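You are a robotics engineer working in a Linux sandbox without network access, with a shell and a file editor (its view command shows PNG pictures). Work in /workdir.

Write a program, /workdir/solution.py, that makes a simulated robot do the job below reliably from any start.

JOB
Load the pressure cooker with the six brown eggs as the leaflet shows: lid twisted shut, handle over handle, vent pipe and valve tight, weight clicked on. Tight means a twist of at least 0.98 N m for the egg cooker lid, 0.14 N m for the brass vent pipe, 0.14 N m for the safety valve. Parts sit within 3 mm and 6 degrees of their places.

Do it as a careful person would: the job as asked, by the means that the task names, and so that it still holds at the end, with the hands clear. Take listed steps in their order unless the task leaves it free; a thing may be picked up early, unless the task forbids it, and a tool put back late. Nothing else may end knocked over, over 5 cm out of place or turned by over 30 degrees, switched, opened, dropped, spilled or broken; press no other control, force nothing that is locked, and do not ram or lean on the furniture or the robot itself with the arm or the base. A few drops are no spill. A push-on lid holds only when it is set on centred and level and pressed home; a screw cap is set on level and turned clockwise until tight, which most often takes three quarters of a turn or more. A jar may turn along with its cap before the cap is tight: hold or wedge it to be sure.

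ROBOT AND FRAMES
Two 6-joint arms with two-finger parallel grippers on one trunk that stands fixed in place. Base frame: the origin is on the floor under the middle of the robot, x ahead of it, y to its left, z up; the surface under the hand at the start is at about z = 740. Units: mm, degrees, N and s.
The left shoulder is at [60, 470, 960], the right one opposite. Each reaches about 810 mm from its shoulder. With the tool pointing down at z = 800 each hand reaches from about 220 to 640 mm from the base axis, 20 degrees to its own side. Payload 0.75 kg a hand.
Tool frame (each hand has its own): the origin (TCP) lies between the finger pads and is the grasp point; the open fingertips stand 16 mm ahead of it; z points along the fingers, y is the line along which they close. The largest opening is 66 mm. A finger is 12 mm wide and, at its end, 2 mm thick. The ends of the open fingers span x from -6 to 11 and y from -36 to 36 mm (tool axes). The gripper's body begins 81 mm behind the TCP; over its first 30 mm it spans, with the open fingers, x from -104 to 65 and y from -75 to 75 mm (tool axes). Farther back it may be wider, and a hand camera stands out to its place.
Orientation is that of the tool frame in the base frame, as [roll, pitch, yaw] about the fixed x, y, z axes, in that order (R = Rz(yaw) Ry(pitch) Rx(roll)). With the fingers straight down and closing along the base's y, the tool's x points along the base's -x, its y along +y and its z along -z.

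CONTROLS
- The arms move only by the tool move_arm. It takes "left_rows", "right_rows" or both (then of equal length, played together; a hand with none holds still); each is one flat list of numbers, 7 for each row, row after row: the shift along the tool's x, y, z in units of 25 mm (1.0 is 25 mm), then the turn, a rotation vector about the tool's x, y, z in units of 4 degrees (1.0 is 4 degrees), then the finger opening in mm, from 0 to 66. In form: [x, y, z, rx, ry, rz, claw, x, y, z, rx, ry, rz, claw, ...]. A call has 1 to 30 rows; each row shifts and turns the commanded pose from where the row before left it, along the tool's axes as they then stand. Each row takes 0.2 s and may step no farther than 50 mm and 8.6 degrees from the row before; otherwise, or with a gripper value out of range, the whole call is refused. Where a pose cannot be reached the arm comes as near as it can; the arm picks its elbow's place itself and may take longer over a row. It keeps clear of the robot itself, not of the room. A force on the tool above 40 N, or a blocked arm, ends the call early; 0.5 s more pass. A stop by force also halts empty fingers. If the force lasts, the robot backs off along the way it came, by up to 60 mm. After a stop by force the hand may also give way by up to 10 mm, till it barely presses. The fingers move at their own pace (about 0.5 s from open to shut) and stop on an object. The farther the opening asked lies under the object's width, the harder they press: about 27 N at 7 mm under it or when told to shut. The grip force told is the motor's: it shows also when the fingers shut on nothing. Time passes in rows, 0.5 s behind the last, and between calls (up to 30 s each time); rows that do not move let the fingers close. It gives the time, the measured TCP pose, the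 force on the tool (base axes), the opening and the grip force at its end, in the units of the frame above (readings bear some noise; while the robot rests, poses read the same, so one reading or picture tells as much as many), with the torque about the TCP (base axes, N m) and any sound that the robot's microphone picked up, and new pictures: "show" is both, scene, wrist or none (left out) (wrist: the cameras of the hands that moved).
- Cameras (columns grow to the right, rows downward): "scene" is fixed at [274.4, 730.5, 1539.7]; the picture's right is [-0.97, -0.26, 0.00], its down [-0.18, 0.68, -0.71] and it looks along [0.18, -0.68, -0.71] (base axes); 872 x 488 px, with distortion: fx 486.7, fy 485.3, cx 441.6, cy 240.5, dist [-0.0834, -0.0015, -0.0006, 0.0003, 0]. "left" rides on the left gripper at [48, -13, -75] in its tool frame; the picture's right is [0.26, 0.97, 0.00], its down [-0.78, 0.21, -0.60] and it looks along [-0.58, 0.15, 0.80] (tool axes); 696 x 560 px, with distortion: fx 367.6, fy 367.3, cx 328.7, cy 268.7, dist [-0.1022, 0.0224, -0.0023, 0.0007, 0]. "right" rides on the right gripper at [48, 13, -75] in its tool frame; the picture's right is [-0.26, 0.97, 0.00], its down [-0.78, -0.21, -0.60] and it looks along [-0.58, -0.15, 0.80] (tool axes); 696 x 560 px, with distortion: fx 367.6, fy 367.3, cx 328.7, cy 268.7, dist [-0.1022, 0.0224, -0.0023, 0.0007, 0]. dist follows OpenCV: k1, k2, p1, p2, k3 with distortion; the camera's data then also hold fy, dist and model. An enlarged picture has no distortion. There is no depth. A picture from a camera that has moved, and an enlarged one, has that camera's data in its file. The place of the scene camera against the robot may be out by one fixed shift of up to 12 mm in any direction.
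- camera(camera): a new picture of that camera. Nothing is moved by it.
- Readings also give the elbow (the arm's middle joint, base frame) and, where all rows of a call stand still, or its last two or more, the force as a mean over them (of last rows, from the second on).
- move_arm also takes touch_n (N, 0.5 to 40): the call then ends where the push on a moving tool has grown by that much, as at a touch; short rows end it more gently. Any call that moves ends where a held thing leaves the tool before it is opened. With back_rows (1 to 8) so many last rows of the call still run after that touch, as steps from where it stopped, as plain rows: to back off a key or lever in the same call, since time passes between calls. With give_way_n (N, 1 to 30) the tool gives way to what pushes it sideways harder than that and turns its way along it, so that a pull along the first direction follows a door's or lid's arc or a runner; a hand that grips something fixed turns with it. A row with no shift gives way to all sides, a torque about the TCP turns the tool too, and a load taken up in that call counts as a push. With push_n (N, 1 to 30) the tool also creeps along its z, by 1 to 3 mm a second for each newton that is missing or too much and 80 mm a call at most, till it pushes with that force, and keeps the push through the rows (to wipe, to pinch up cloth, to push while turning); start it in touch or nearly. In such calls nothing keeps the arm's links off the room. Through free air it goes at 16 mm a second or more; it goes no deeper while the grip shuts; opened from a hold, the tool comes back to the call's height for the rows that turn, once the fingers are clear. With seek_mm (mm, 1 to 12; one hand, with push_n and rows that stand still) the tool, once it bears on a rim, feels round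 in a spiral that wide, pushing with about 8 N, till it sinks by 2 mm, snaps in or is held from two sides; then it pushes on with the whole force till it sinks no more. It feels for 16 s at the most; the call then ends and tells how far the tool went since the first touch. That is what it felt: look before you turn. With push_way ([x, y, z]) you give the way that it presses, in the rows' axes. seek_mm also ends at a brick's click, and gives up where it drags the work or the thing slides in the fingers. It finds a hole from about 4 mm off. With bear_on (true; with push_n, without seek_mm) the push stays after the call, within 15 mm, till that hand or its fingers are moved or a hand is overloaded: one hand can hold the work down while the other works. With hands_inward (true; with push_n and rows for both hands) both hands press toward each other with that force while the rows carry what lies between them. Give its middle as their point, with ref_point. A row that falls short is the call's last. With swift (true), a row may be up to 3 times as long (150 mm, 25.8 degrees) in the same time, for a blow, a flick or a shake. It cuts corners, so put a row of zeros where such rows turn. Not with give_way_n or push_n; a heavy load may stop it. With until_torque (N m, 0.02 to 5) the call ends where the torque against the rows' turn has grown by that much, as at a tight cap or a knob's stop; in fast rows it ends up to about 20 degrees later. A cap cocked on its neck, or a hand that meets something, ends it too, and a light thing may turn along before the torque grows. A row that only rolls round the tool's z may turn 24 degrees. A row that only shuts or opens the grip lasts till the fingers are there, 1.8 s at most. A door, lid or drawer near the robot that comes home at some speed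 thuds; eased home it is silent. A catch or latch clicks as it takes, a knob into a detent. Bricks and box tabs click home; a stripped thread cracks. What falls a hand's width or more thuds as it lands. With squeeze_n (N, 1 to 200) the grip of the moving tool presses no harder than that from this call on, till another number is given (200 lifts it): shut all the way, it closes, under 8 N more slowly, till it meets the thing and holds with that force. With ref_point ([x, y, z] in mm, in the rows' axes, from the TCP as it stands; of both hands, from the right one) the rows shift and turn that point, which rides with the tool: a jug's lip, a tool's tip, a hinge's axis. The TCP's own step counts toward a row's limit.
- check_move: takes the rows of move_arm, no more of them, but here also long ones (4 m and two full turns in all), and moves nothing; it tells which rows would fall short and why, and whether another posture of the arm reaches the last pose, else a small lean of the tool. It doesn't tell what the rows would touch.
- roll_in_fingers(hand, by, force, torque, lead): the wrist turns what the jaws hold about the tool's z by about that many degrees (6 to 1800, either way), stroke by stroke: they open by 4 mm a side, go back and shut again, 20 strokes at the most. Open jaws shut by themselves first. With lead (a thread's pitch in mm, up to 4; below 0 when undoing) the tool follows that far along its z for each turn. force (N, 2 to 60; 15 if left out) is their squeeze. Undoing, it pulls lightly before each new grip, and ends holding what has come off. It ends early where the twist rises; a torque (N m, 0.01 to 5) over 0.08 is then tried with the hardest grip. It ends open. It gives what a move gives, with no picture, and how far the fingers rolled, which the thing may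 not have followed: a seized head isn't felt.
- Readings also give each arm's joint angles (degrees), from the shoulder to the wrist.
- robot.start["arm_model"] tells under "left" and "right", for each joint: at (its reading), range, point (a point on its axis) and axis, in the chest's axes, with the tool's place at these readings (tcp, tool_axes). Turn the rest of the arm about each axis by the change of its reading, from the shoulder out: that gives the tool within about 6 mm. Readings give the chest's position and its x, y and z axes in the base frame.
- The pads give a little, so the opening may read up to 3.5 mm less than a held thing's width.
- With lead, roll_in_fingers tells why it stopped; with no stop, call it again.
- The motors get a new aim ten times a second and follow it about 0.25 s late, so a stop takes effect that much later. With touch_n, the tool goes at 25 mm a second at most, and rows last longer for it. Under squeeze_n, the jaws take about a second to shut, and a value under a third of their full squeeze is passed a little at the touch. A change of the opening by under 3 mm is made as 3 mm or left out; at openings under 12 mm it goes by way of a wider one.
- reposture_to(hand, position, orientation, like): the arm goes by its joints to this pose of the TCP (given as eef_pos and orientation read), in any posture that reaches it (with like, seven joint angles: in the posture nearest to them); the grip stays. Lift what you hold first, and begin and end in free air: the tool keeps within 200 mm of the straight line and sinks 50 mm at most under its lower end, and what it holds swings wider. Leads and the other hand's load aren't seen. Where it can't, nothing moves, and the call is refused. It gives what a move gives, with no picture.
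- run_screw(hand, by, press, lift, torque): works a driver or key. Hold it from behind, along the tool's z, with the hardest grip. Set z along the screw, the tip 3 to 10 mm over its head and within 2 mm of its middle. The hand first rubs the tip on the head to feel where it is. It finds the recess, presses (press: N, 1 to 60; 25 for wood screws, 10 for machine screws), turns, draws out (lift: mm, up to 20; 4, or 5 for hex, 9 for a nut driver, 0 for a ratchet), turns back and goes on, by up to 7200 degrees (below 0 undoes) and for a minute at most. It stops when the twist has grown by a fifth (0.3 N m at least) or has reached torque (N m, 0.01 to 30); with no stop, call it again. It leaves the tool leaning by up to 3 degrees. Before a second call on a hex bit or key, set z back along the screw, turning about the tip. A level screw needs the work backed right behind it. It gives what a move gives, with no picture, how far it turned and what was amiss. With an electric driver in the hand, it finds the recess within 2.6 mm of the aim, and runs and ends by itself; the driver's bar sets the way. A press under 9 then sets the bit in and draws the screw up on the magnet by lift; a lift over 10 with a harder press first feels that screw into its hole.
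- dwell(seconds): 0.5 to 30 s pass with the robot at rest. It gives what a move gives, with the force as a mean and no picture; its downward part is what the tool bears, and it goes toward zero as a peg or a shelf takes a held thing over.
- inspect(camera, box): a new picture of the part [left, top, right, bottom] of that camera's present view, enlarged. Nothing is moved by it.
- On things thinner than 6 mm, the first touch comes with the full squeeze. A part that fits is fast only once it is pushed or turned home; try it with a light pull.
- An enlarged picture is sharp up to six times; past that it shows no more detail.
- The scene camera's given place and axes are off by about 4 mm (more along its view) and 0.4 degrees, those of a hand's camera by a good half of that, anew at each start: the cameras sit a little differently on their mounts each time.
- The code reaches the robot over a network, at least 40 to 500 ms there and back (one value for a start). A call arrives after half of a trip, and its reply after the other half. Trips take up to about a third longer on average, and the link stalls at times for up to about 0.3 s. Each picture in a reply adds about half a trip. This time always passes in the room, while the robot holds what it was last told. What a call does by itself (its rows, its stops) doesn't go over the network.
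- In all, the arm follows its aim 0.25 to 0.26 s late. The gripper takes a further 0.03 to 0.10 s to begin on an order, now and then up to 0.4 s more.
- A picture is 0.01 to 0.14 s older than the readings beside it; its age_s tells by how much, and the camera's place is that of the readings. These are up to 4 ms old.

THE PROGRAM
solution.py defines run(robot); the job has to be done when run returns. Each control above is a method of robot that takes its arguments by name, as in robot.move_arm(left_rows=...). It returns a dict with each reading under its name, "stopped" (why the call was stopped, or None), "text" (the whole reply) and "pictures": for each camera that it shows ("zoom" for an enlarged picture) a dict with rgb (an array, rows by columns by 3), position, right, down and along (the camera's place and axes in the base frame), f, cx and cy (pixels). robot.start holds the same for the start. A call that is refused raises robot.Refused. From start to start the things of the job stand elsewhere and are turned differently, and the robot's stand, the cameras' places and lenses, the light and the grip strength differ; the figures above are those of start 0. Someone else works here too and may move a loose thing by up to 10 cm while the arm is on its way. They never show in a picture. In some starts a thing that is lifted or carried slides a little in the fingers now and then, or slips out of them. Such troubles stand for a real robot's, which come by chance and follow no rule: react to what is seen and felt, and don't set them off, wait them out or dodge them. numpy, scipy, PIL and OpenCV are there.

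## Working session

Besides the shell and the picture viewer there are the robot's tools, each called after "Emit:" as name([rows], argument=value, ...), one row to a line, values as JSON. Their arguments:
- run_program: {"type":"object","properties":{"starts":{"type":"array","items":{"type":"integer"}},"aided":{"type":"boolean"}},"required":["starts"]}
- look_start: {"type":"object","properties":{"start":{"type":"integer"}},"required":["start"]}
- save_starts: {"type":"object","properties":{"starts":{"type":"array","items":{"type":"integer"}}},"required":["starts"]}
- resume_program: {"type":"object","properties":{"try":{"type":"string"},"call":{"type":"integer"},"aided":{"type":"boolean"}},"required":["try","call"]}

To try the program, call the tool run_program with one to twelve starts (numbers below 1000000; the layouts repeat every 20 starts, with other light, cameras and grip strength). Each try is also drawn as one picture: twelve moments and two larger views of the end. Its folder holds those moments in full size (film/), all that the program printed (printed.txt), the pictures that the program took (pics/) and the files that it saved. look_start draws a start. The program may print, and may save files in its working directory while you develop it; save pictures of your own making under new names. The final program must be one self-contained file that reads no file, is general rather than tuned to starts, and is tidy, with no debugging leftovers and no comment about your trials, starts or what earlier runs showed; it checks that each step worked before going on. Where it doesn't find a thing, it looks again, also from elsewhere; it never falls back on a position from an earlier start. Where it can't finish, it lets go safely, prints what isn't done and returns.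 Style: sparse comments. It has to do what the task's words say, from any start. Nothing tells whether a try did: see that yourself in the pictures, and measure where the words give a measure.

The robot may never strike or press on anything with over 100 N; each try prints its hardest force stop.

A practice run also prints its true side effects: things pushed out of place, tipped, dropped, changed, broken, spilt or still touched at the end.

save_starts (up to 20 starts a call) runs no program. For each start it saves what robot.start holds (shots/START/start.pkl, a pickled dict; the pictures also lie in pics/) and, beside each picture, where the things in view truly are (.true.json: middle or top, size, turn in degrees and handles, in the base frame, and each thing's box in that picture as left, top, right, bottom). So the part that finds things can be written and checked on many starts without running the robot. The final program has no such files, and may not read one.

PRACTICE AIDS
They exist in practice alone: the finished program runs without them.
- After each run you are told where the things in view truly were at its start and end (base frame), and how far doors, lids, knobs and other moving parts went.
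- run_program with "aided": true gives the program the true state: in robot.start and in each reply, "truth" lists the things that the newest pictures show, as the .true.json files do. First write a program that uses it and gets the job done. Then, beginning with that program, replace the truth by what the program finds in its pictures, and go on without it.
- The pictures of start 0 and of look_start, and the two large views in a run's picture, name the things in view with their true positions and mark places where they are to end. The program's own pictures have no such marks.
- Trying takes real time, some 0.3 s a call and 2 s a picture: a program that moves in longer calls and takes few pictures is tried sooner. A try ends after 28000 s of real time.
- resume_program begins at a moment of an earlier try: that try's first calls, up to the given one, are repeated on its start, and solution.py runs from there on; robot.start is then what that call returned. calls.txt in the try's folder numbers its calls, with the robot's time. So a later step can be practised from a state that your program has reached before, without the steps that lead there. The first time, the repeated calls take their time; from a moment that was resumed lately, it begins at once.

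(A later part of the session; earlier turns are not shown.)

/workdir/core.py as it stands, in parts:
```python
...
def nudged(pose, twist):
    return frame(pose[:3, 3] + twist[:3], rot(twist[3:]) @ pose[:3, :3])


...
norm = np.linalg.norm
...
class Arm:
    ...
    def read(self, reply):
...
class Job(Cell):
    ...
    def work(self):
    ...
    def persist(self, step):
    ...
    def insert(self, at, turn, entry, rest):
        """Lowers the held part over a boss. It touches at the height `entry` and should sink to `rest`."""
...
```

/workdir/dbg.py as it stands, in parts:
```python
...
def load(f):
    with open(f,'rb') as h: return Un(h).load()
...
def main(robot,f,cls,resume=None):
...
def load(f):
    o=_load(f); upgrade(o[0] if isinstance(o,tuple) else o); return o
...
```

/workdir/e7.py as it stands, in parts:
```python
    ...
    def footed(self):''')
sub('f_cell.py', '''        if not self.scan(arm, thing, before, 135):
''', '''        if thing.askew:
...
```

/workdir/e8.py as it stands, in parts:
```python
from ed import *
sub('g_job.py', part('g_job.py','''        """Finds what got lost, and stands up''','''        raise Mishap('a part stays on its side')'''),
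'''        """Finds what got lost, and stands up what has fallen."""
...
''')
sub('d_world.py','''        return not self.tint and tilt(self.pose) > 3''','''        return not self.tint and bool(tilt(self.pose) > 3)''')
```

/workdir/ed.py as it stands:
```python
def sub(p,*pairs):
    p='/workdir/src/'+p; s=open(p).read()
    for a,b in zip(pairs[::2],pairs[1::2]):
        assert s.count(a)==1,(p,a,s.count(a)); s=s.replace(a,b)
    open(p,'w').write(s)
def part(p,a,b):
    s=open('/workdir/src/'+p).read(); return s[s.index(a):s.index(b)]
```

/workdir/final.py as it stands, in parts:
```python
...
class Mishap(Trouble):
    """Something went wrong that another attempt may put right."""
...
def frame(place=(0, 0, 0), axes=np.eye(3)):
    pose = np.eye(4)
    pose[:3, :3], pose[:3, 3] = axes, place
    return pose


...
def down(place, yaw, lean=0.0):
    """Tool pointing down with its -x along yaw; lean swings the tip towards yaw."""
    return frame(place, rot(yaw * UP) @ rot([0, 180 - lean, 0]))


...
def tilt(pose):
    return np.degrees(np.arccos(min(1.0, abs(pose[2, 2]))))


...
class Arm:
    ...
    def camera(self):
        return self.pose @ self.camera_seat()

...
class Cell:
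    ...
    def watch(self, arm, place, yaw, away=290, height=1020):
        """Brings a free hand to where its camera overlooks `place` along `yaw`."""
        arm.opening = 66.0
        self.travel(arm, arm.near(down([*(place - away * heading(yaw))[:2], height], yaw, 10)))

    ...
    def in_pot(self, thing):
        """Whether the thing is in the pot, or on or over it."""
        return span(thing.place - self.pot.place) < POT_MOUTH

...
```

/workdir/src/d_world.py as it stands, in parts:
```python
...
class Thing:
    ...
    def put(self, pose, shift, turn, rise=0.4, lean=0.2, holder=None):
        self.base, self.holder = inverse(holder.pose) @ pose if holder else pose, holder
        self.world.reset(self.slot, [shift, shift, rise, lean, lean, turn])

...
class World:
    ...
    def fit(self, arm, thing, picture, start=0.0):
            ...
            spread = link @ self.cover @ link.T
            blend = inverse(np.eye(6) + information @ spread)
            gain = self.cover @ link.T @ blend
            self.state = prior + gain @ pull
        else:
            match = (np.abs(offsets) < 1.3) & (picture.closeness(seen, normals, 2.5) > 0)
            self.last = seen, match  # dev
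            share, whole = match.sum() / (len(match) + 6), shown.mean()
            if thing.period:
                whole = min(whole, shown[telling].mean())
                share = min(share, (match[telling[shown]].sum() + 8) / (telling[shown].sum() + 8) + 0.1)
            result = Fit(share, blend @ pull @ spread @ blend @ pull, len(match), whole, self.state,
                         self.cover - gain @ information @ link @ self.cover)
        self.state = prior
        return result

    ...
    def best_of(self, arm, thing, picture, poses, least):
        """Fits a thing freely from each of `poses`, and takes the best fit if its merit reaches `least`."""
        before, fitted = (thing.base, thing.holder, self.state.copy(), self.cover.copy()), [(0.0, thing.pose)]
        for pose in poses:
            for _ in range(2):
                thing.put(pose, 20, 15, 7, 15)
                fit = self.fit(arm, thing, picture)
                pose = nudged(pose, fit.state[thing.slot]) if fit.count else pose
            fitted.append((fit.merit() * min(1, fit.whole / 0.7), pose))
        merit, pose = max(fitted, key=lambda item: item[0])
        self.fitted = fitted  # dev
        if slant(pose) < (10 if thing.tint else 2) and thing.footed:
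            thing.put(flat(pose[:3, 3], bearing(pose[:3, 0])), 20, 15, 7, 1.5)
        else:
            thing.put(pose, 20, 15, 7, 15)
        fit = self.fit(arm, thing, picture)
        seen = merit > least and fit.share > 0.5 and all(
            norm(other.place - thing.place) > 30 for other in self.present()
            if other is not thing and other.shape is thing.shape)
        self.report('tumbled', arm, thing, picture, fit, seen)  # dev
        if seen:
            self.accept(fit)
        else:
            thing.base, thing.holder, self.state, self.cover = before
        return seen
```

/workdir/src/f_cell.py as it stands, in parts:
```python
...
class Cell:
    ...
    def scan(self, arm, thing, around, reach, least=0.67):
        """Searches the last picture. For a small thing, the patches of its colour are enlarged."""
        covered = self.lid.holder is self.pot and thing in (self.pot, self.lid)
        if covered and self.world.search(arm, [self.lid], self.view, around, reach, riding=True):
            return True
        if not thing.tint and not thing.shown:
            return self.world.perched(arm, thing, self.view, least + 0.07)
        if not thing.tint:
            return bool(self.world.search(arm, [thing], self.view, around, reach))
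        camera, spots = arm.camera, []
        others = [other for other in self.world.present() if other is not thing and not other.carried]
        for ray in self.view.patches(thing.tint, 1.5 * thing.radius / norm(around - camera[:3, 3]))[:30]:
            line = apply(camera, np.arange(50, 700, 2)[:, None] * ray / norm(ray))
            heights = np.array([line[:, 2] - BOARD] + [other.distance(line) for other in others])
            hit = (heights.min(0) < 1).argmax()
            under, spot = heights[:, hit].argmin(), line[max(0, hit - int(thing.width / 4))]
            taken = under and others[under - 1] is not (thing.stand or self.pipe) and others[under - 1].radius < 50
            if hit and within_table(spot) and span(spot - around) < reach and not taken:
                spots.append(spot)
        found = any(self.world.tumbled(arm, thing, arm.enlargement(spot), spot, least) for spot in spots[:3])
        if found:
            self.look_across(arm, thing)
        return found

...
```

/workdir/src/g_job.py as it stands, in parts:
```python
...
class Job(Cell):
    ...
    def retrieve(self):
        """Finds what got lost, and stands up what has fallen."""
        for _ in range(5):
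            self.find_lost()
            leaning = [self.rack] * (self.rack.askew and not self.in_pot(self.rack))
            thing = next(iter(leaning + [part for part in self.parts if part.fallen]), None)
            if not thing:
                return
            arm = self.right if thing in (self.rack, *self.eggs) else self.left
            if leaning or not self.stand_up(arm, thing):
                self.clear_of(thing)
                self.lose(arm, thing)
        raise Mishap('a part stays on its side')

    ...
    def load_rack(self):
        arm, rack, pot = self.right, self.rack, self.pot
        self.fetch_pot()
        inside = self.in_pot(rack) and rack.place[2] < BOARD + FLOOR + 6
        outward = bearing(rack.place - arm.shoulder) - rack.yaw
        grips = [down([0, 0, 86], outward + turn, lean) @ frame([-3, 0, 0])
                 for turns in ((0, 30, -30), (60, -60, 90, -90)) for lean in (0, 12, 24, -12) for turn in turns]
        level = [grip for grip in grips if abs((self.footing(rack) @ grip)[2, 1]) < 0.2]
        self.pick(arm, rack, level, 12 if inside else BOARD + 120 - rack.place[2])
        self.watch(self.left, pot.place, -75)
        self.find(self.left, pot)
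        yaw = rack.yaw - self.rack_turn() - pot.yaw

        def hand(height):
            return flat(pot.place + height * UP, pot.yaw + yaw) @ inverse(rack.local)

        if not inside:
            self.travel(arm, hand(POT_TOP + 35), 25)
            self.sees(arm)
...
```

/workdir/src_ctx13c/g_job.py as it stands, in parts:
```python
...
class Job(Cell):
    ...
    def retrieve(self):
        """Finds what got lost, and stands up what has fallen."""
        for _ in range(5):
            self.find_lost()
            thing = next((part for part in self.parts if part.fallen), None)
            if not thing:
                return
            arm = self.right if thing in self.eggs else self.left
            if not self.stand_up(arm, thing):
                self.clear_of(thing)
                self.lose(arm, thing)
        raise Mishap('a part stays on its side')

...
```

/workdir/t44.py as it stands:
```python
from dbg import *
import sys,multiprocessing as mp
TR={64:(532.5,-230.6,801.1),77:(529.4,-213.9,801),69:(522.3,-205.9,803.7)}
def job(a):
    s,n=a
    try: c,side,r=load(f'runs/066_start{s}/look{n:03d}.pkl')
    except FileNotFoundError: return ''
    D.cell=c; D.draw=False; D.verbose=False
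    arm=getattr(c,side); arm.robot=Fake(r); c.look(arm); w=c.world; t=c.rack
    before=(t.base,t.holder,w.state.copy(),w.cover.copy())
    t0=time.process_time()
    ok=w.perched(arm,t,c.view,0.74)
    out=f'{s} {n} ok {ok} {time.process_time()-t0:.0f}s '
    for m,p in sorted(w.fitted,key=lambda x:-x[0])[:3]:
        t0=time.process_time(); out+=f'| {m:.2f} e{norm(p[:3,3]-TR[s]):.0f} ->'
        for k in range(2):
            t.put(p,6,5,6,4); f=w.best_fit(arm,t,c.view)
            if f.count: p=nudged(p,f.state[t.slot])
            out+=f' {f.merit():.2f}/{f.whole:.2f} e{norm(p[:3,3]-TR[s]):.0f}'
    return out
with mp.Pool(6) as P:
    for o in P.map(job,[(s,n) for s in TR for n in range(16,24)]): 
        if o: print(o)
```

```bash
cd /workdir; cat > e9.py <<'E'
from ed import *
sub('d_world.py', part('d_world.py','''        before, fitted = (thing.base''','''        self.fitted = fitted  # dev'''),
'''        before, unfound = (thing.base, thing.holder, self.state.copy(), self.cover.copy()), (0.0, thing.pose)

        def refit(pose, fitter, *doubt):
            for _ in range(2):
                thing.put(pose, *doubt)
                fit = fitter(arm, thing, picture)
                pose = nudged(pose, fit.state[thing.slot]) if fit.count else pose
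            return fit.merit() * min(1, fit.whole / 0.7), pose

        fitted = sorted((refit(pose, self.fit, 20, 15, 7, 15) for pose in poses), key=lambda item: -item[0])
        if not thing.tint:
            fitted = [refit(pose, self.best_fit, 6, 5, 6, 4) for _, pose in fitted[:3]]
        merit, pose = max([unfound, *fitted], key=lambda item: item[0])
''', '''            if thing.period:
                whole = min''', '''            if thing.period and telling.any():
                whole = min''')
sub('f_cell.py','least + 0.07','least + 0.1')
E
python3 e9.py; python3 build.py; python3 lint.py; cat t42.py
```

```text
once: ['run']
edges {'eye'}
attr never read set()
1970 lines
from dbg import *
import re,time
for s in sys.argv[1:]:
    L=open(f'runs/{s}/log.txt').read().split('\n')
    i=[k for k,l in enumerate(L) if 'Again: the lid slipped' in l][0]
    ns=[int(l.split()[1]) for l in L[i:] if l.startswith('  look')][:4]
    for n in ns:
        c,side,r=load(f'runs/{s}/look{n:03d}.pkl'); arm=getattr(c,side); arm.robot=Fake(r); D.cell=c; D.draw=False
        if n==ns[0]: first=flat([*c.lid.place[:2],BOARD],c.lid.yaw)
        c.lid.put(first,4,4,2,2); c.lid.shown=False
        pic=arm.picture(); t=time.time(); ok=c.world.perched(arm,c.lid,pic)
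        T=[(p,a,t_['tilt']) for t_ in r['truth'] for nm,p,a in [true_pose(t_)] if nm=='lid']
        print(s[-2:],n,ok,c.lid.place,f'yaw {c.lid.yaw%360:.0f} tilt {tilt(c.lid.pose):.1f}',[round(float(m),2) for m in sorted([m for m,_ in c.world.fitted])[::-1][:3]],f'{time.time()-t:.1f}s','true',T and (T[0][0][:2],T[0][1]%360,T[0][2]))
```

```bash
cd /workdir; sed -i 's/c.world.perched(arm,c.lid,pic)/c.world.perched(arm,c.lid,pic,0.77)/' t42.py; OMP_NUM_THREADS=1 timeout 500 python3 t42.py 064_start62 064_start65 064_start68 064_start70 064_start60 2>&1 | cut -c1-200; python3 - <<'E'
s=open('/workdir/t44.py').read()
a=s.index("    for m,p in sorted"); b=s.index("    return out")
s=s[:a].replace('0.74','0.77')+"    out+=f'{max(m for m,_ in w.fitted):.2f} e{norm(t.place-TR[s]):.0f}'\n"+s[b:]
open('/workdir/t44.py','w').write(s.replace('Pool(6)','Pool(2)'))
E
OMP_NUM_THREADS=1 timeout 300 python3 t44.py
```

```text
62 68 True [463.2 146.  846.2] yaw 269 tilt 7.7 [0.82, 0.82, 0.82] 2.4s true (array([463. , 149.5]), 268.0, 8)
62 69 True [462.3 145.8 845.7] yaw 268 tilt 8.0 [0.86, 0.86, 0.85] 2.5s true (array([463. , 149.5]), 268.0, 8)
62 70 True [463.1 145.2 845.6] yaw 268 tilt 7.5 [0.86, 0.86, 0.86] 2.3s true (array([463. , 149.5]), 268.0, 8)
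62 71 True [464.  145.4 846.7] yaw 268 tilt 7.7 [0.85, 0.85, 0.84] 2.0s true (array([463. , 149.5]), 268.0, 8)
65 78 True [462.  114.8 847.7] yaw 276 tilt 6.1 [0.84, 0.83, 0.83] 2.8s true (array([467.9, 116.2]), 276.0, 6)
65 79 True [462.2 115.1 848.2] yaw 276 tilt 6.3 [0.86, 0.86, 0.85] 2.2s true (array([467.9, 116.2]), 276.0, 6)
65 80 True [462.6 114.4 847.7] yaw 276 tilt 6.1 [0.9, 0.89, 0.89] 2.3s true (array([467.9, 116.2]), 276.0, 6)
65 81 True [464.5 114.7 849.5] yaw 276 tilt 6.0 [0.86, 0.86, 0.85] 1.6s true (array([467.9, 116.2]), 276.0, 6)
68 68 True [521.1 218.2 806.9] yaw 247 tilt 30.9 [0.9, 0.89, 0.89] 2.5s true (array([531.6, 237.6]), 244.0, 31)
68 69 True [521.5 217.9 807.6] yaw 246 tilt 31.0 [0.85, 0.85, 0.85] 2.4s true (array([531.6, 237.6]), 244.0, 31)
68 70 True [520.9 218.3 807.1] yaw 247 tilt 30.9 [0.86, 0.86, 0.86] 2.4s true (array([531.6, 237.6]), 244.0, 31)
68 71 True [522.1 218.  808.2] yaw 246 tilt 30.9 [0.87, 0.87, 0.87] 1.8s true (array([531.6, 237.6]), 244.0, 31)
70 68 True [520.7 224.2 806.5] yaw 236 tilt 30.6 [0.83, 0.82, 0.82] 2.5s true (array([528. , 243.6]), 238.0, 31)
70 69 False [516.5 209.3 752. ] yaw 244 tilt 0.0 [0.71, 0.71, 0.71] 2.5s true (array([528. , 243.6]), 238.0, 31)
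70 70 True [520.8 224.6 805.9] yaw 237 tilt 30.2 [0.9, 0.89, 0.89] 2.5s true (array([528. , 243.6]), 238.0, 31)
70 71 False [516.5 209.3 752. ] yaw 244 tilt 0.0 [0.77, 0.77, 0.76] 1.7s true (array([528. , 243.6]), 238.0, 31)
60 68 True [436.5  78.6 841.4] yaw 284 tilt 0.7 [0.9, 0.9, 0.9] 2.3s true (array([433.9,  84.5]), 285.0, 0)
60 69 False [436.9  80.5 752. ] yaw 284 tilt 0.0 [0.59, 0.59, 0.59] 2.6s true (array([433.9,  84.5]), 285.0, 0)
60 70 False [436.9  80.5 752. ] yaw 284 tilt 0.0 [0.56, 0.56, 0.43] 4.1s true (array([433.9,  84.5]), 285.0, 0)
60 71 False [436.9  80.5 752. ] yaw 284 tilt 0.0 [0.19, 0.17, 0.14] 3.9s true (array([432.9,  84.5]), 285.0, 2)
64 16 ok True 3s 0.86 e1
64 17 ok True 2s 0.94 e1
64 18 ok True 2s 0.85 e2
64 19 ok True 2s 0.78 e1
64 20 ok True 2s 0.95 e0
64 21 ok True 2s 0.88 e0
64 22 ok True 3s 0.88 e1
64 23 ok False 1s 0.69 e57
77 16 ok True 2s 0.83 e1
77 17 ok True 2s 0.95 e0
77 18 ok True 2s 0.82 e2
77 19 ok False 2s 0.69 e55
77 20 ok True 2s 0.96 e0
69 16 ok True 3s 0.86 e2
69 17 ok True 2s 0.89 e1
69 18 ok False 3s 0.27 e77
69 19 ok False 2s 0.46 e77
69 20 ok True 2s 0.83 e0
```

```bash
cd /workdir; cat > solution.py <<'E'
import sys; sys.path.insert(0,'/workdir')
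from dbg import *
def f(c):
    c.persist(c.retrieve); c.work()
def run(robot):
    Job.upto=3
    here=np.array(robot.start['right_eef_pos'])
    files=[f'/workdir/runs/066_start{s}/look016.pkl' for s in (77,64,69)]
    main(robot,f,Job,min(files,key=lambda p:norm(load(p)[0].right.reading[:3,3]-here)))
E
```

```text
(no output)
```

Emit:
resume_program(try="066_start77", call=71, aided=true)

```text
start 77: the program ran to its end; ended at 176 s after 38 calls; force stops 0; side effects: none; picture: runs/067_start77/film.png
truly, at the start (base frame, mm): egg rack middle [570.0, -275.0, 797.0], turned -90.0 degrees; brown egg middle [433.0, -270.0, 785.0], turned -90.0 degrees; brown egg middle [433.0, -335.0, 785.0], turned -90.0 degrees; brown egg middle [433.0, -400.0, 785.0], turned -90.0 degrees; brown egg middle [371.0, -270.0, 785.0], turned -90.0 degrees; brown egg middle [371.0, -335.0, 785.0], turned -90.0 degrees; brown egg middle [371.0, -400.0, 785.0], turned -90.0 degrees; egg cooker lid middle [502.0, 236.0, 779.0], turned -55.0 degrees; brass vent pipe middle [380.0, 370.0, 777.0], turned -90.0 degrees; safety valve middle [380.0, 305.0, 768.0], turned -90.0 degrees; whistle weight middle [380.0, 240.0, 770.0], turned -90.0 degrees; egg cooker pot middle [508.0, -51.0, 802.0], turned -50.0 degrees; cooker parts board middle [500.0, -20.0, 754.0], turned -90.0 degrees
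truly, at the end (base frame, mm): egg rack middle [582.0, -84.0, 836.0], turned -57.0 degrees; brown egg middle [433.0, -270.0, 785.0], turned -90.0 degrees; brown egg middle [433.0, -335.0, 785.0], turned -90.0 degrees; brown egg middle [433.0, -400.0, 785.0], turned -90.0 degrees; brown egg middle [374.0, -271.0, 786.0], turned -84.0 degrees; brown egg middle [371.0, -335.0, 785.0], turned -90.0 degrees; brown egg middle [371.0, -400.0, 785.0], turned -90.0 degrees; egg cooker lid middle [502.0, 236.0, 779.0], turned -55.0 degrees; brass vent pipe middle [380.0, 370.0, 777.0], turned -90.0 degrees; safety valve middle [380.0, 305.0, 768.0], turned -90.0 degrees; whistle weight middle [380.0, 240.0, 770.0], turned -90.0 degrees
Traceback (most recent call last):
  File "/workdir/dbg.py", line 128, in main
    try: f(begin(robot,cls,resume))
         ~^^^^^^^^^^^^^^^^^^^^^^^^^
  File "solution.py", line 4, in f
    c.persist(c.retrieve); c.work()
    ~~~~~~~~~^^^^^^^^^^^^
  File "/workdir/core.py", line 1500, in persist
    return step()
  File "/workdir/core.py", line 1515, in retrieve
    self.clear_of(thing)
    ~~~~~~~~~~~~~^^^^^^^
  File "/workdir/core.py", line 1618, in clear_of
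    raise Trouble(f'the fallen {thing.name} cannot be taken')
core.Trouble: the fallen rack cannot be taken

calls 38 looks 24 cpu 15 wall 94
```

Emit:
resume_program(try="066_start64", call=71, aided=true)

```text
start 64: the program ran to its end; ended at 200 s after 47 calls; force stops 0; side effects: none; picture: runs/068_start64/film.png
truly, at the start (base frame, mm): egg rack middle [570.0, -275.0, 797.0], turned -90.0 degrees; brown egg middle [433.0, -270.0, 785.0], turned -90.0 degrees; brown egg middle [433.0, -335.0, 785.0], turned -90.0 degrees; brown egg middle [433.0, -400.0, 785.0], turned -90.0 degrees; brown egg middle [371.0, -270.0, 785.0], turned -90.0 degrees; brown egg middle [371.0, -335.0, 785.0], turned -90.0 degrees; brown egg middle [371.0, -400.0, 785.0], turned -90.0 degrees; egg cooker lid middle [502.0, 237.0, 779.0], turned -55.0 degrees; brass vent pipe middle [380.0, 370.0, 777.0], turned -90.0 degrees; safety valve middle [380.0, 305.0, 768.0], turned -90.0 degrees; whistle weight middle [380.0, 240.0, 770.0], turned -90.0 degrees; egg cooker pot middle [508.0, -51.0, 802.0], turned -50.0 degrees; cooker parts board middle [500.0, -20.0, 754.0], turned -90.0 degrees
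truly, at the end (base frame, mm): egg rack middle [564.0, -111.0, 835.0], turned -57.0 degrees; brown egg middle [433.0, -270.0, 785.0], turned -90.0 degrees; brown egg middle [433.0, -335.0, 785.0], turned -90.0 degrees; brown egg middle [433.0, -400.0, 785.0], turned -90.0 degrees; brown egg middle [375.0, -271.0, 786.0], turned -82.0 degrees; brown egg middle [371.0, -335.0, 785.0], turned -90.0 degrees; brown egg middle [371.0, -400.0, 785.0], turned -90.0 degrees; egg cooker lid middle [502.0, 237.0, 779.0], turned -55.0 degrees; brass vent pipe middle [380.0, 370.0, 777.0], turned -90.0 degrees; safety valve middle [380.0, 305.0, 768.0], turned -90.0 degrees; whistle weight middle [380.0, 240.0, 770.0], turned -90.0 degrees
Traceback (most recent call last):
  File "/workdir/dbg.py", line 128, in main
    try: f(begin(robot,cls,resume))
         ~^^^^^^^^^^^^^^^^^^^^^^^^^
  File "solution.py", line 4, in f
    c.persist(c.retrieve); c.work()
    ~~~~~~~~~^^^^^^^^^^^^
  File "/workdir/core.py", line 1500, in persist
    return step()
  File "/workdir/core.py", line 1515, in retrieve
    self.clear_of(thing)
    ~~~~~~~~~~~~~^^^^^^^
  File "/workdir/core.py", line 1618, in clear_of
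    raise Trouble(f'the fallen {thing.name} cannot be taken')
core.Trouble: the fallen rack cannot be taken

calls 47 looks 28 cpu 25 wall 116
```

Emit:
resume_program(try="066_start69", call=71, aided=true)

```text
start 69: the program ran to its end; ended at 265 s after 50 calls; force stops 0; side effects: none; picture: runs/069_start69/film.png
truly, at the start (base frame, mm): egg rack middle [570.0, -275.0, 797.0], turned -90.0 degrees; brown egg middle [433.0, -270.0, 785.0], turned -90.0 degrees; brown egg middle [433.0, -335.0, 785.0], turned -90.0 degrees; brown egg middle [433.0, -400.0, 785.0], turned -90.0 degrees; brown egg middle [371.0, -270.0, 785.0], turned -90.0 degrees; brown egg middle [371.0, -335.0, 785.0], turned -90.0 degrees; brown egg middle [371.0, -400.0, 785.0], turned -90.0 degrees; egg cooker lid middle [502.0, 236.0, 779.0], turned -55.0 degrees; brass vent pipe middle [380.0, 370.0, 777.0], turned -90.0 degrees; safety valve middle [380.0, 305.0, 768.0], turned -90.0 degrees; whistle weight middle [380.0, 240.0, 770.0], turned -90.0 degrees; egg cooker pot middle [508.0, -51.0, 802.0], turned -50.0 degrees; cooker parts board middle [500.0, -20.0, 754.0], turned -90.0 degrees
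truly, at the end (base frame, mm): egg rack middle [460.0, -138.0, 837.0], turned -150.0 degrees; brown egg middle [433.0, -270.0, 785.0], turned -90.0 degrees; brown egg middle [433.0, -335.0, 785.0], turned -90.0 degrees; brown egg middle [433.0, -400.0, 785.0], turned -90.0 degrees; brown egg middle [374.0, -272.0, 786.0], turned -88.0 degrees; brown egg middle [371.0, -335.0, 785.0], turned -90.0 degrees; brown egg middle [371.0, -400.0, 785.0], turned -90.0 degrees; egg cooker lid middle [502.0, 236.0, 779.0], turned -55.0 degrees; brass vent pipe middle [380.0, 370.0, 777.0], turned -90.0 degrees; safety valve middle [380.0, 305.0, 768.0], turned -90.0 degrees; whistle weight middle [380.0, 240.0, 770.0], turned -90.0 degrees
Traceback (most recent call last):
  File "/workdir/dbg.py", line 128, in main
    try: f(begin(robot,cls,resume))
         ~^^^^^^^^^^^^^^^^^^^^^^^^^
  File "solution.py", line 4, in f
    c.persist(c.retrieve); c.work()
    ~~~~~~~~~^^^^^^^^^^^^
  File "/workdir/core.py", line 1500, in persist
    return step()
  File "/workdir/core.py", line 1515, in retrieve
    self.clear_of(thing)
    ~~~~~~~~~~~~~^^^^^^^
  File "/workdir/core.py", line 1618, in clear_of
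    raise Trouble(f'the fallen {thing.name} cannot be taken')
core.Trouble: the fallen rack cannot be taken

calls 50 looks 29 cpu 30 wall 143
```

```bash
cd /workdir; cut -c1-230 runs/067_start77/log.txt | head -60
```

```text
   [1] r n1 at [ 468.9 -221.6 1011.4] lag [-0.7 -1.6 -1.4  0.2  0.1  0.2] F [-2.5 -2.3 -1.9] M [0.03, 0.05, 0.06] gap 66.0
  look 17 [2] right at [ 468.9 -221.6 1011.4]
     pot 0.76/0/129 [ 438.3 -112.9  752. ] 226.8; egg 0.83/0/41; S:rack 0.85/0/207 [ 529.8 -214.3  800.5] 29.5 t43.1 axis [0.57, -0.38, 0.73] merits [0.84, 0.84, 0.84]
   NOTE found: rack est [ 529.8 -214.3  800.5] yaw 329.5 tilt 43.1 [ 32.5 -21.8] | true [ 562. -234.  718.] yaw 261 tilt 43 z [718.0, 950.0] 
   [4] r n9 at [ 255.7 -398.5 1061.5] lag [ 4.2 -1.7 -1.5 -0.6  0.3  0. ] F [4.  2.1 2.2] M [0.04, -0.08, 0.03] gap 66.0
   [5] r n8 at [ 319.4 -242.9  913.3] lag [-3.1  0.2 -0.3  0.5  0.1 -0.2] F [-5.  -4.6 -0.9] M [-0.03, 0.08, -0.1] gap 66.0
  look 18 [6] right at [ 319.4 -242.9  913.3]
     lid 0.55/0/52 [540.9 272.2 752.1] 215.5; pot 0.84/0/325 [ 438.2 -113.   752. ] 226.8; rack 0.70/2/55 [ 529.6 -214.5  801.7] 29.5 t42.9; egg 0.94/0/90; egg 0.84/0/52; egg 0.86/0/90; egg 0.88/0/90; egg 0.87/0/41; egg 0.88/0/51
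   [7] r n3 at [ 314.5 -242.3  871.4] lag [ 1.9 -0.5  1.6  0.1 -0.2 -0.3] F [0.8 0.8 2.5] M [-0.05, 0.03, 0.01] gap 45.1
  look 19 [8] right at [ 314.5 -242.3  871.4]
     pot 0.85/1/317 [ 438.1 -112.9  752. ] 226.8; egg 0.94/1/90; egg 0.87/0/65; egg 0.86/1/90
   [9] r n2 at [ 315.7 -242.5  864.1] lag [ 0.6 -0.3 -0.   0.1  0.1 -0.5] F [1.2 1.2 2.9] M [-0.06, 0.02, 0.05] gap 45.1 supp 0.1
   [10] r n2 at [ 316.8 -242.8  857.3] lag [-0.5  0.  -0.4 -0.1 -0.   0.3] F [0.4 0.8 2. ] M [-0.06, 0.0, 0.11] gap 45.1 supp -0.7
   [11] r n2 at [ 315.9 -242.9  849.2] lag [ 0.4  0.1  0.4 -0.2 -0.   0.4] F [-0.1  0.5  2.6] M [-0.05, 0.04, -0.01] gap 45.1 supp -0.1
   [12] r n2 at [ 315.7 -244.1  841.3] lag [ 0.6  1.3  1.1  0.2 -0.  -0.6] F [0.4 0.4 3. ] M [-0.05, 0.06, -0.06] gap 45.1 supp 0.3
   [13] r n2 at [ 316.4 -243.5  835.5] lag [-0.1  0.6 -0.4  0.1  0.2 -0.1] F [1.1 0.7 2.5] M [-0.04, 0.06, 0.07] gap 45.1 supp -0.1
   [14] r n2 at [ 315.8 -242.7  827.8] lag [ 0.5 -0.1  0.2  0.   0.1  0. ] F [1.5 0.3 2.9] M [-0.05, 0.07, 0.1] gap 45.1 supp 0.2
   [15] r fingers 0 {'squeeze_n': 200} gap 29.7 force 33.0 at [ 315.7 -242.6  827.4]
   [16] r fingers 0 {} gap 29.7 force 32.5 at [ 315.7 -242.6  827.4]
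   [17] r n18 at [ 490.4 -293.8  827.3] lag [ 2.5 -2.4  0.8  0.1 -0.4 -0.8] F [-12.2  -4.2   6.1] M [0.15, -0.09, 0.25] gap 29.7 supp 3.4
   [18] r n13 at [ 474.2 -178.9  827.6] lag [-7.5  9.9  0.5  0.3  0.1  1.3] F [-7.4 -9.   3.6] M [0.11, -0.33, -0.07] gap 29.7 supp 0.9
   [19] r n2 at [ 467.9 -169.5  827.7] lag [-8.6 10.5  0.4  0.3  0.1  1.3] F [ 4.2 -2.3  2.3] M [-0.15, 0.07, -0.04] gap 29.7 supp -0.4
   [20] r n16 at [ 317.5 -133.2  827.1] lag [-7.2  2.5  0.9  0.2  0.4  0.8] F [6.9 3.5 1.9] M [-0.04, 0.34, -0.05] gap 29.7 supp -0.8
   [21] r n2 at [ 314.2 -132.2  827.2] lag [-11.1   4.    0.8   0.    0.5   1.9] F [ 7.8  4.5 -0.7] M [0.1, 0.12, -0.33] gap 29.7 supp -3.4
   [23] r fingers 56 {} gap 55.9 force 0.0 at [ 313.6 -133.3  827.4]
   [24] r n6 at [ 314.8 -132.8  911.7] lag [-1.1 -0.5  5.7  0.5 -0.2  0. ] F [-0.2  0.6 -4. ] M [0.03, -0.07, -0.07] gap 55.9
   [25] r n4 at [ 321.4 -127.  1018.2] lag [-1.1  0.7  1.8  0.2  0.  -0. ] F [-0.4  1.  -4.4] M [0.02, -0.04, -0.03] gap 55.9
  look 20 [26] right at [ 321.4 -127.  1018.2]
     lid 0.74/0/48 [541.  272.3 752.1] 215.5; pot 0.89/1/240 [426.9   4.6 752. ] 230.6; NO rack 0.14/3/112 [ 528.9 -214.4  801.8] 29.5 t42.9; egg 0.83/0/90; NO egg 0.27/0/27; egg 0.78/0/30
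   NOTE slid: pot est [427.    4.6 752. ] yaw 230.6 tilt 0.1 [ 0.  -0.1] | true [434.2   2.2 752. ] yaw 230 tilt 0 z [752.0, 852.0] 
   [28] r n9 at [ 259.6 -397.8 1066.1] lag [ 0.4 -2.1 -6.2 -0.9  0.6 -0.1] F [4.4 1.9 3.6] M [0.04, -0.07, 0.0] gap 55.9
   [29] r n9 at [ 485.7 -239.2 1002.5] lag [-0.3  0.8  7.5  0.6 -0.6  0.2] F [-9.1 -5.9 -3.3] M [-0.03, -0.09, -0.1] gap 55.9
  look 21 [30] right at [ 485.7 -239.2 1002.5]
     pot 0.73/1/75 [426.9   4.5 752. ] 230.6; egg 0.84/1/31; S:NO rack 0.70/0/115 [ 587.1 -246.7  823.5] 10.3 t56.4 axis [0.83, 0.01, 0.55] merits [0.75, 0.74, 0.3]
   [31] r n12 at [ 537.  -264.4 1013. ] lag [-0.3  0.3 -2.9 -0.3 -0.1 -0.1] F [-10.3  -4.4  -3.1] M [-0.06, 0.01, -0.07] gap 55.9
  look 22 [32] right at [ 537.  -264.4 1013. ]
     pot 0.57/2/133 [427.2   5.  751.9] 230.6; egg 0.92/0/90; egg 0.66/3/90; S:NO rack 0.23/0/186 [ 489.  -240.7  816. ] 21.1 t43.1 axis [-0.65, -0.22, 0.73] merits [0.22, 0.22, 0.18]
   [33] r n24 at [ 492.7 -180.6 1009.8] lag [-0.9 -0.8  0.   0.2  0.4  0.2] F [-1.5 -2.3  0.1] M [-0.05, 0.13, 0.07] gap 55.9
  look 23 [34] right at [ 492.7 -180.6 1009.8]
     egg 0.93/0/90; egg 0.94/0/90; NO egg 0.45/1/90; egg 0.90/0/90; egg 0.80/0/91; egg 0.88/0/44; S:NO rack 0.50/0/90 [ 597.3 -239.2  819.5] 12.9 t61.1 axis [0.87, 0.04, 0.48] merits [0.43, 0.21, 0.17]
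   [35] r n12 at [ 394.3 -287.2 1010.6] lag [ 3.2  0.8 -0.5 -0.1 -0.1 -0.2] F [7.4 4.4 2.5] M [-0.08, 0.08, -0.06] gap 55.9
  look 24 [36] right at [ 394.3 -287.2 1010.6]
     pot 0.72/3/73 [427.    4.7 751.9] 230.7; egg 0.91/1/61; egg 0.86/0/90; egg 0.73/2/90; egg 0.93/0/91; egg 0.87/0/41; egg 0.88/0/90; S:rack 0.74/0/119 [ 586.3 -241.2  801.9] 56.2 t47.2 axis [0.73, 0.0, 0.68] merits [0.77, 0.76,
   NOTE found: rack est [ 586.3 -241.2  801.9] yaw 356.2 tilt 47.2 [42.   0.1] | true [582. -84. 732.] yaw 303 tilt 37 z [732.0, 940.0] 
   [38] r n6 at [ 257.6 -398.2 1058.8] lag [ 2.6 -1.8  0.9 -0.2  0.8  0.2] F [4.3 1.8 3.1] M [0.02, -0.06, 0.07] gap 55.9
Traceback (most recent call last):
  File "/workdir/dbg.py", line 128, in main
    try: f(begin(robot,cls,resume))
         ~^^^^^^^^^^^^^^^^^^^^^^^^^
  File "solution.py", line 4, in f
    c.persist(c.retrieve); c.work()
    ~~~~~~~~~^^^^^^^^^^^^
  File "/workdir/core.py", line 1500, in persist
    return step()
  File "/workdir/core.py", line 1515, in retrieve
    self.clear_of(thing)
    ~~~~~~~~~~~~~^^^^^^^
  File "/workdir/core.py", line 1618, in clear_of
    raise Trouble(f'the fallen {thing.name} cannot be taken')
core.Trouble: the fallen rack cannot be taken
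```

View /workdir/runs/067_start77/film.png

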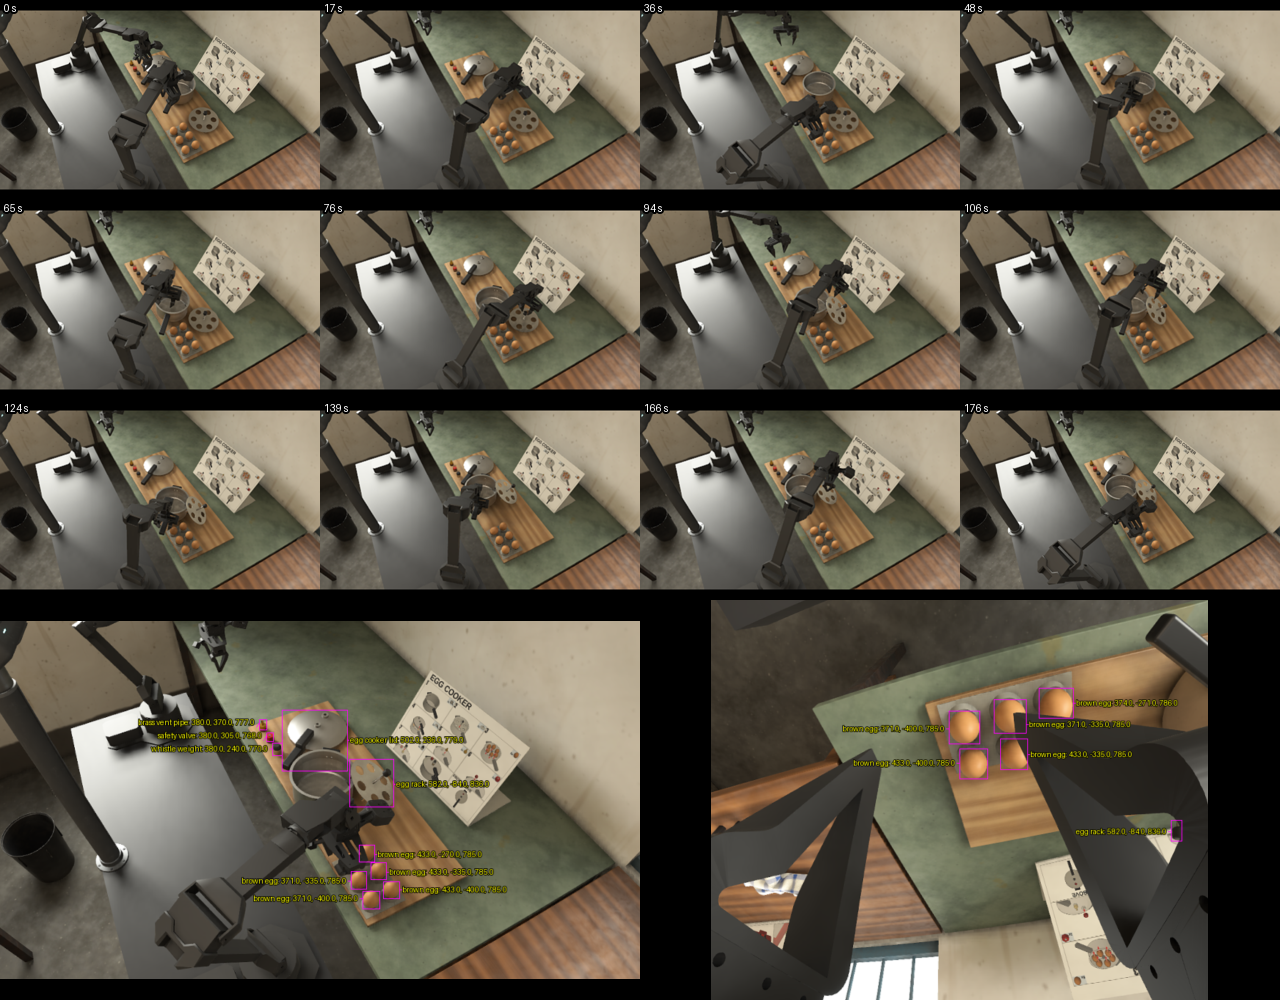

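```bash
cd /workdir; cat > e10.py <<'E'
from ed import *
sub('g_job.py', '''            leaning = [self.rack] * (self.rack.askew and not self.in_pot(self.rack))
            thing = next(iter(leaning + [part for part in self.parts if part.fallen]), None)
''','''            thing = next((part for part in self.parts if part.fallen), None)
''','thing in (self.rack, *self.eggs) else self.left','thing in self.eggs else self.left',
'if leaning or not self.stand_up','if not self.stand_up',
'''        grips = [down([0, 0, 86], outward + turn, lean) @ frame([-3, 0, 0])
                 for turns in ((0, 30, -30), (60, -60, 90, -90)) for lean in (0, 12, 24, -12) for turn in turns]
''','''        grips = [down([0, 0, 86], outward + turn, lean) @ frame([-3, 0, 0])
                 for lean in range(0, 61, 12) for turn in (0, 30, -30, *(60, -60, 90, -90) * rack.askew)]
''','''        self.watch(self.left, pot.place, -75)
''','''        if tilt(rack.local) > 30:
            raise Mishap('the rack has to be set down and gripped anew')
        self.watch(self.left, pot.place, -75)
''')
sub('d_world.py','''            return fit.merit() * min(1, fit.whole / 0.7), pose
''','''            sight = pose[:3, 3] - arm.camera[:3, 3]
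            facing = 1 if thing.tint else abs(sight @ pose[:3, 2]) / norm(sight)
            return fit.merit() * min(1, fit.whole / 0.7, facing / 0.25), pose
''')
E
python3 e10.py; python3 build.py; python3 lint.py; awk 'length>120' final.py
```

```text
once: ['run']
edges {'eye'}
attr never read set()
1973 lines
```

Emit:
resume_program(try="066_start77", call=71, aided=true)

```text
start 77: the program ran to its end; ended at 287 s after 148 calls; force stops 0; side effects: none; picture: runs/070_start77/film.png
truly, at the start (base frame, mm): egg rack middle [570.0, -275.0, 797.0], turned -90.0 degrees; brown egg middle [433.0, -270.0, 785.0], turned -90.0 degrees; brown egg middle [433.0, -335.0, 785.0], turned -90.0 degrees; brown egg middle [433.0, -400.0, 785.0], turned -90.0 degrees; brown egg middle [371.0, -270.0, 785.0], turned -90.0 degrees; brown egg middle [371.0, -335.0, 785.0], turned -90.0 degrees; brown egg middle [371.0, -400.0, 785.0], turned -90.0 degrees; egg cooker lid middle [502.0, 236.0, 779.0], turned -55.0 degrees; brass vent pipe middle [380.0, 370.0, 777.0], turned -90.0 degrees; safety valve middle [380.0, 305.0, 768.0], turned -90.0 degrees; whistle weight middle [380.0, 240.0, 770.0], turned -90.0 degrees; egg cooker pot middle [508.0, -51.0, 802.0], turned -50.0 degrees; cooker parts board middle [500.0, -20.0, 754.0], turned -90.0 degrees
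truly, at the end (base frame, mm): egg rack middle [445.0, -117.0, 801.0], turned 16.0 degrees; brown egg middle [433.0, -335.0, 785.0], turned -90.0 degrees; brown egg middle [433.0, -400.0, 785.0], turned -90.0 degrees; brown egg middle [371.0, -270.0, 785.0], turned -90.0 degrees; brown egg middle [371.0, -335.0, 785.0], turned -90.0 degrees; brown egg middle [371.0, -400.0, 785.0], turned -90.0 degrees; egg cooker lid middle [502.0, 236.0, 779.0], turned -55.0 degrees; brass vent pipe middle [380.0, 370.0, 777.0], turned -90.0 degrees; safety valve middle [380.0, 305.0, 768.0], turned -90.0 degrees; whistle weight middle [380.0, 240.0, 770.0], turned -90.0 degrees; egg cooker pot middle [412.0, -152.0, 802.0], turned -43.0 degrees
[19] Again: the rack does not sit well in the hand
step 2 done at t=227/227 attempt 1
step 3 done at t=275/275 attempt 0
calls 148 looks 40 cpu 15 wall 198
```

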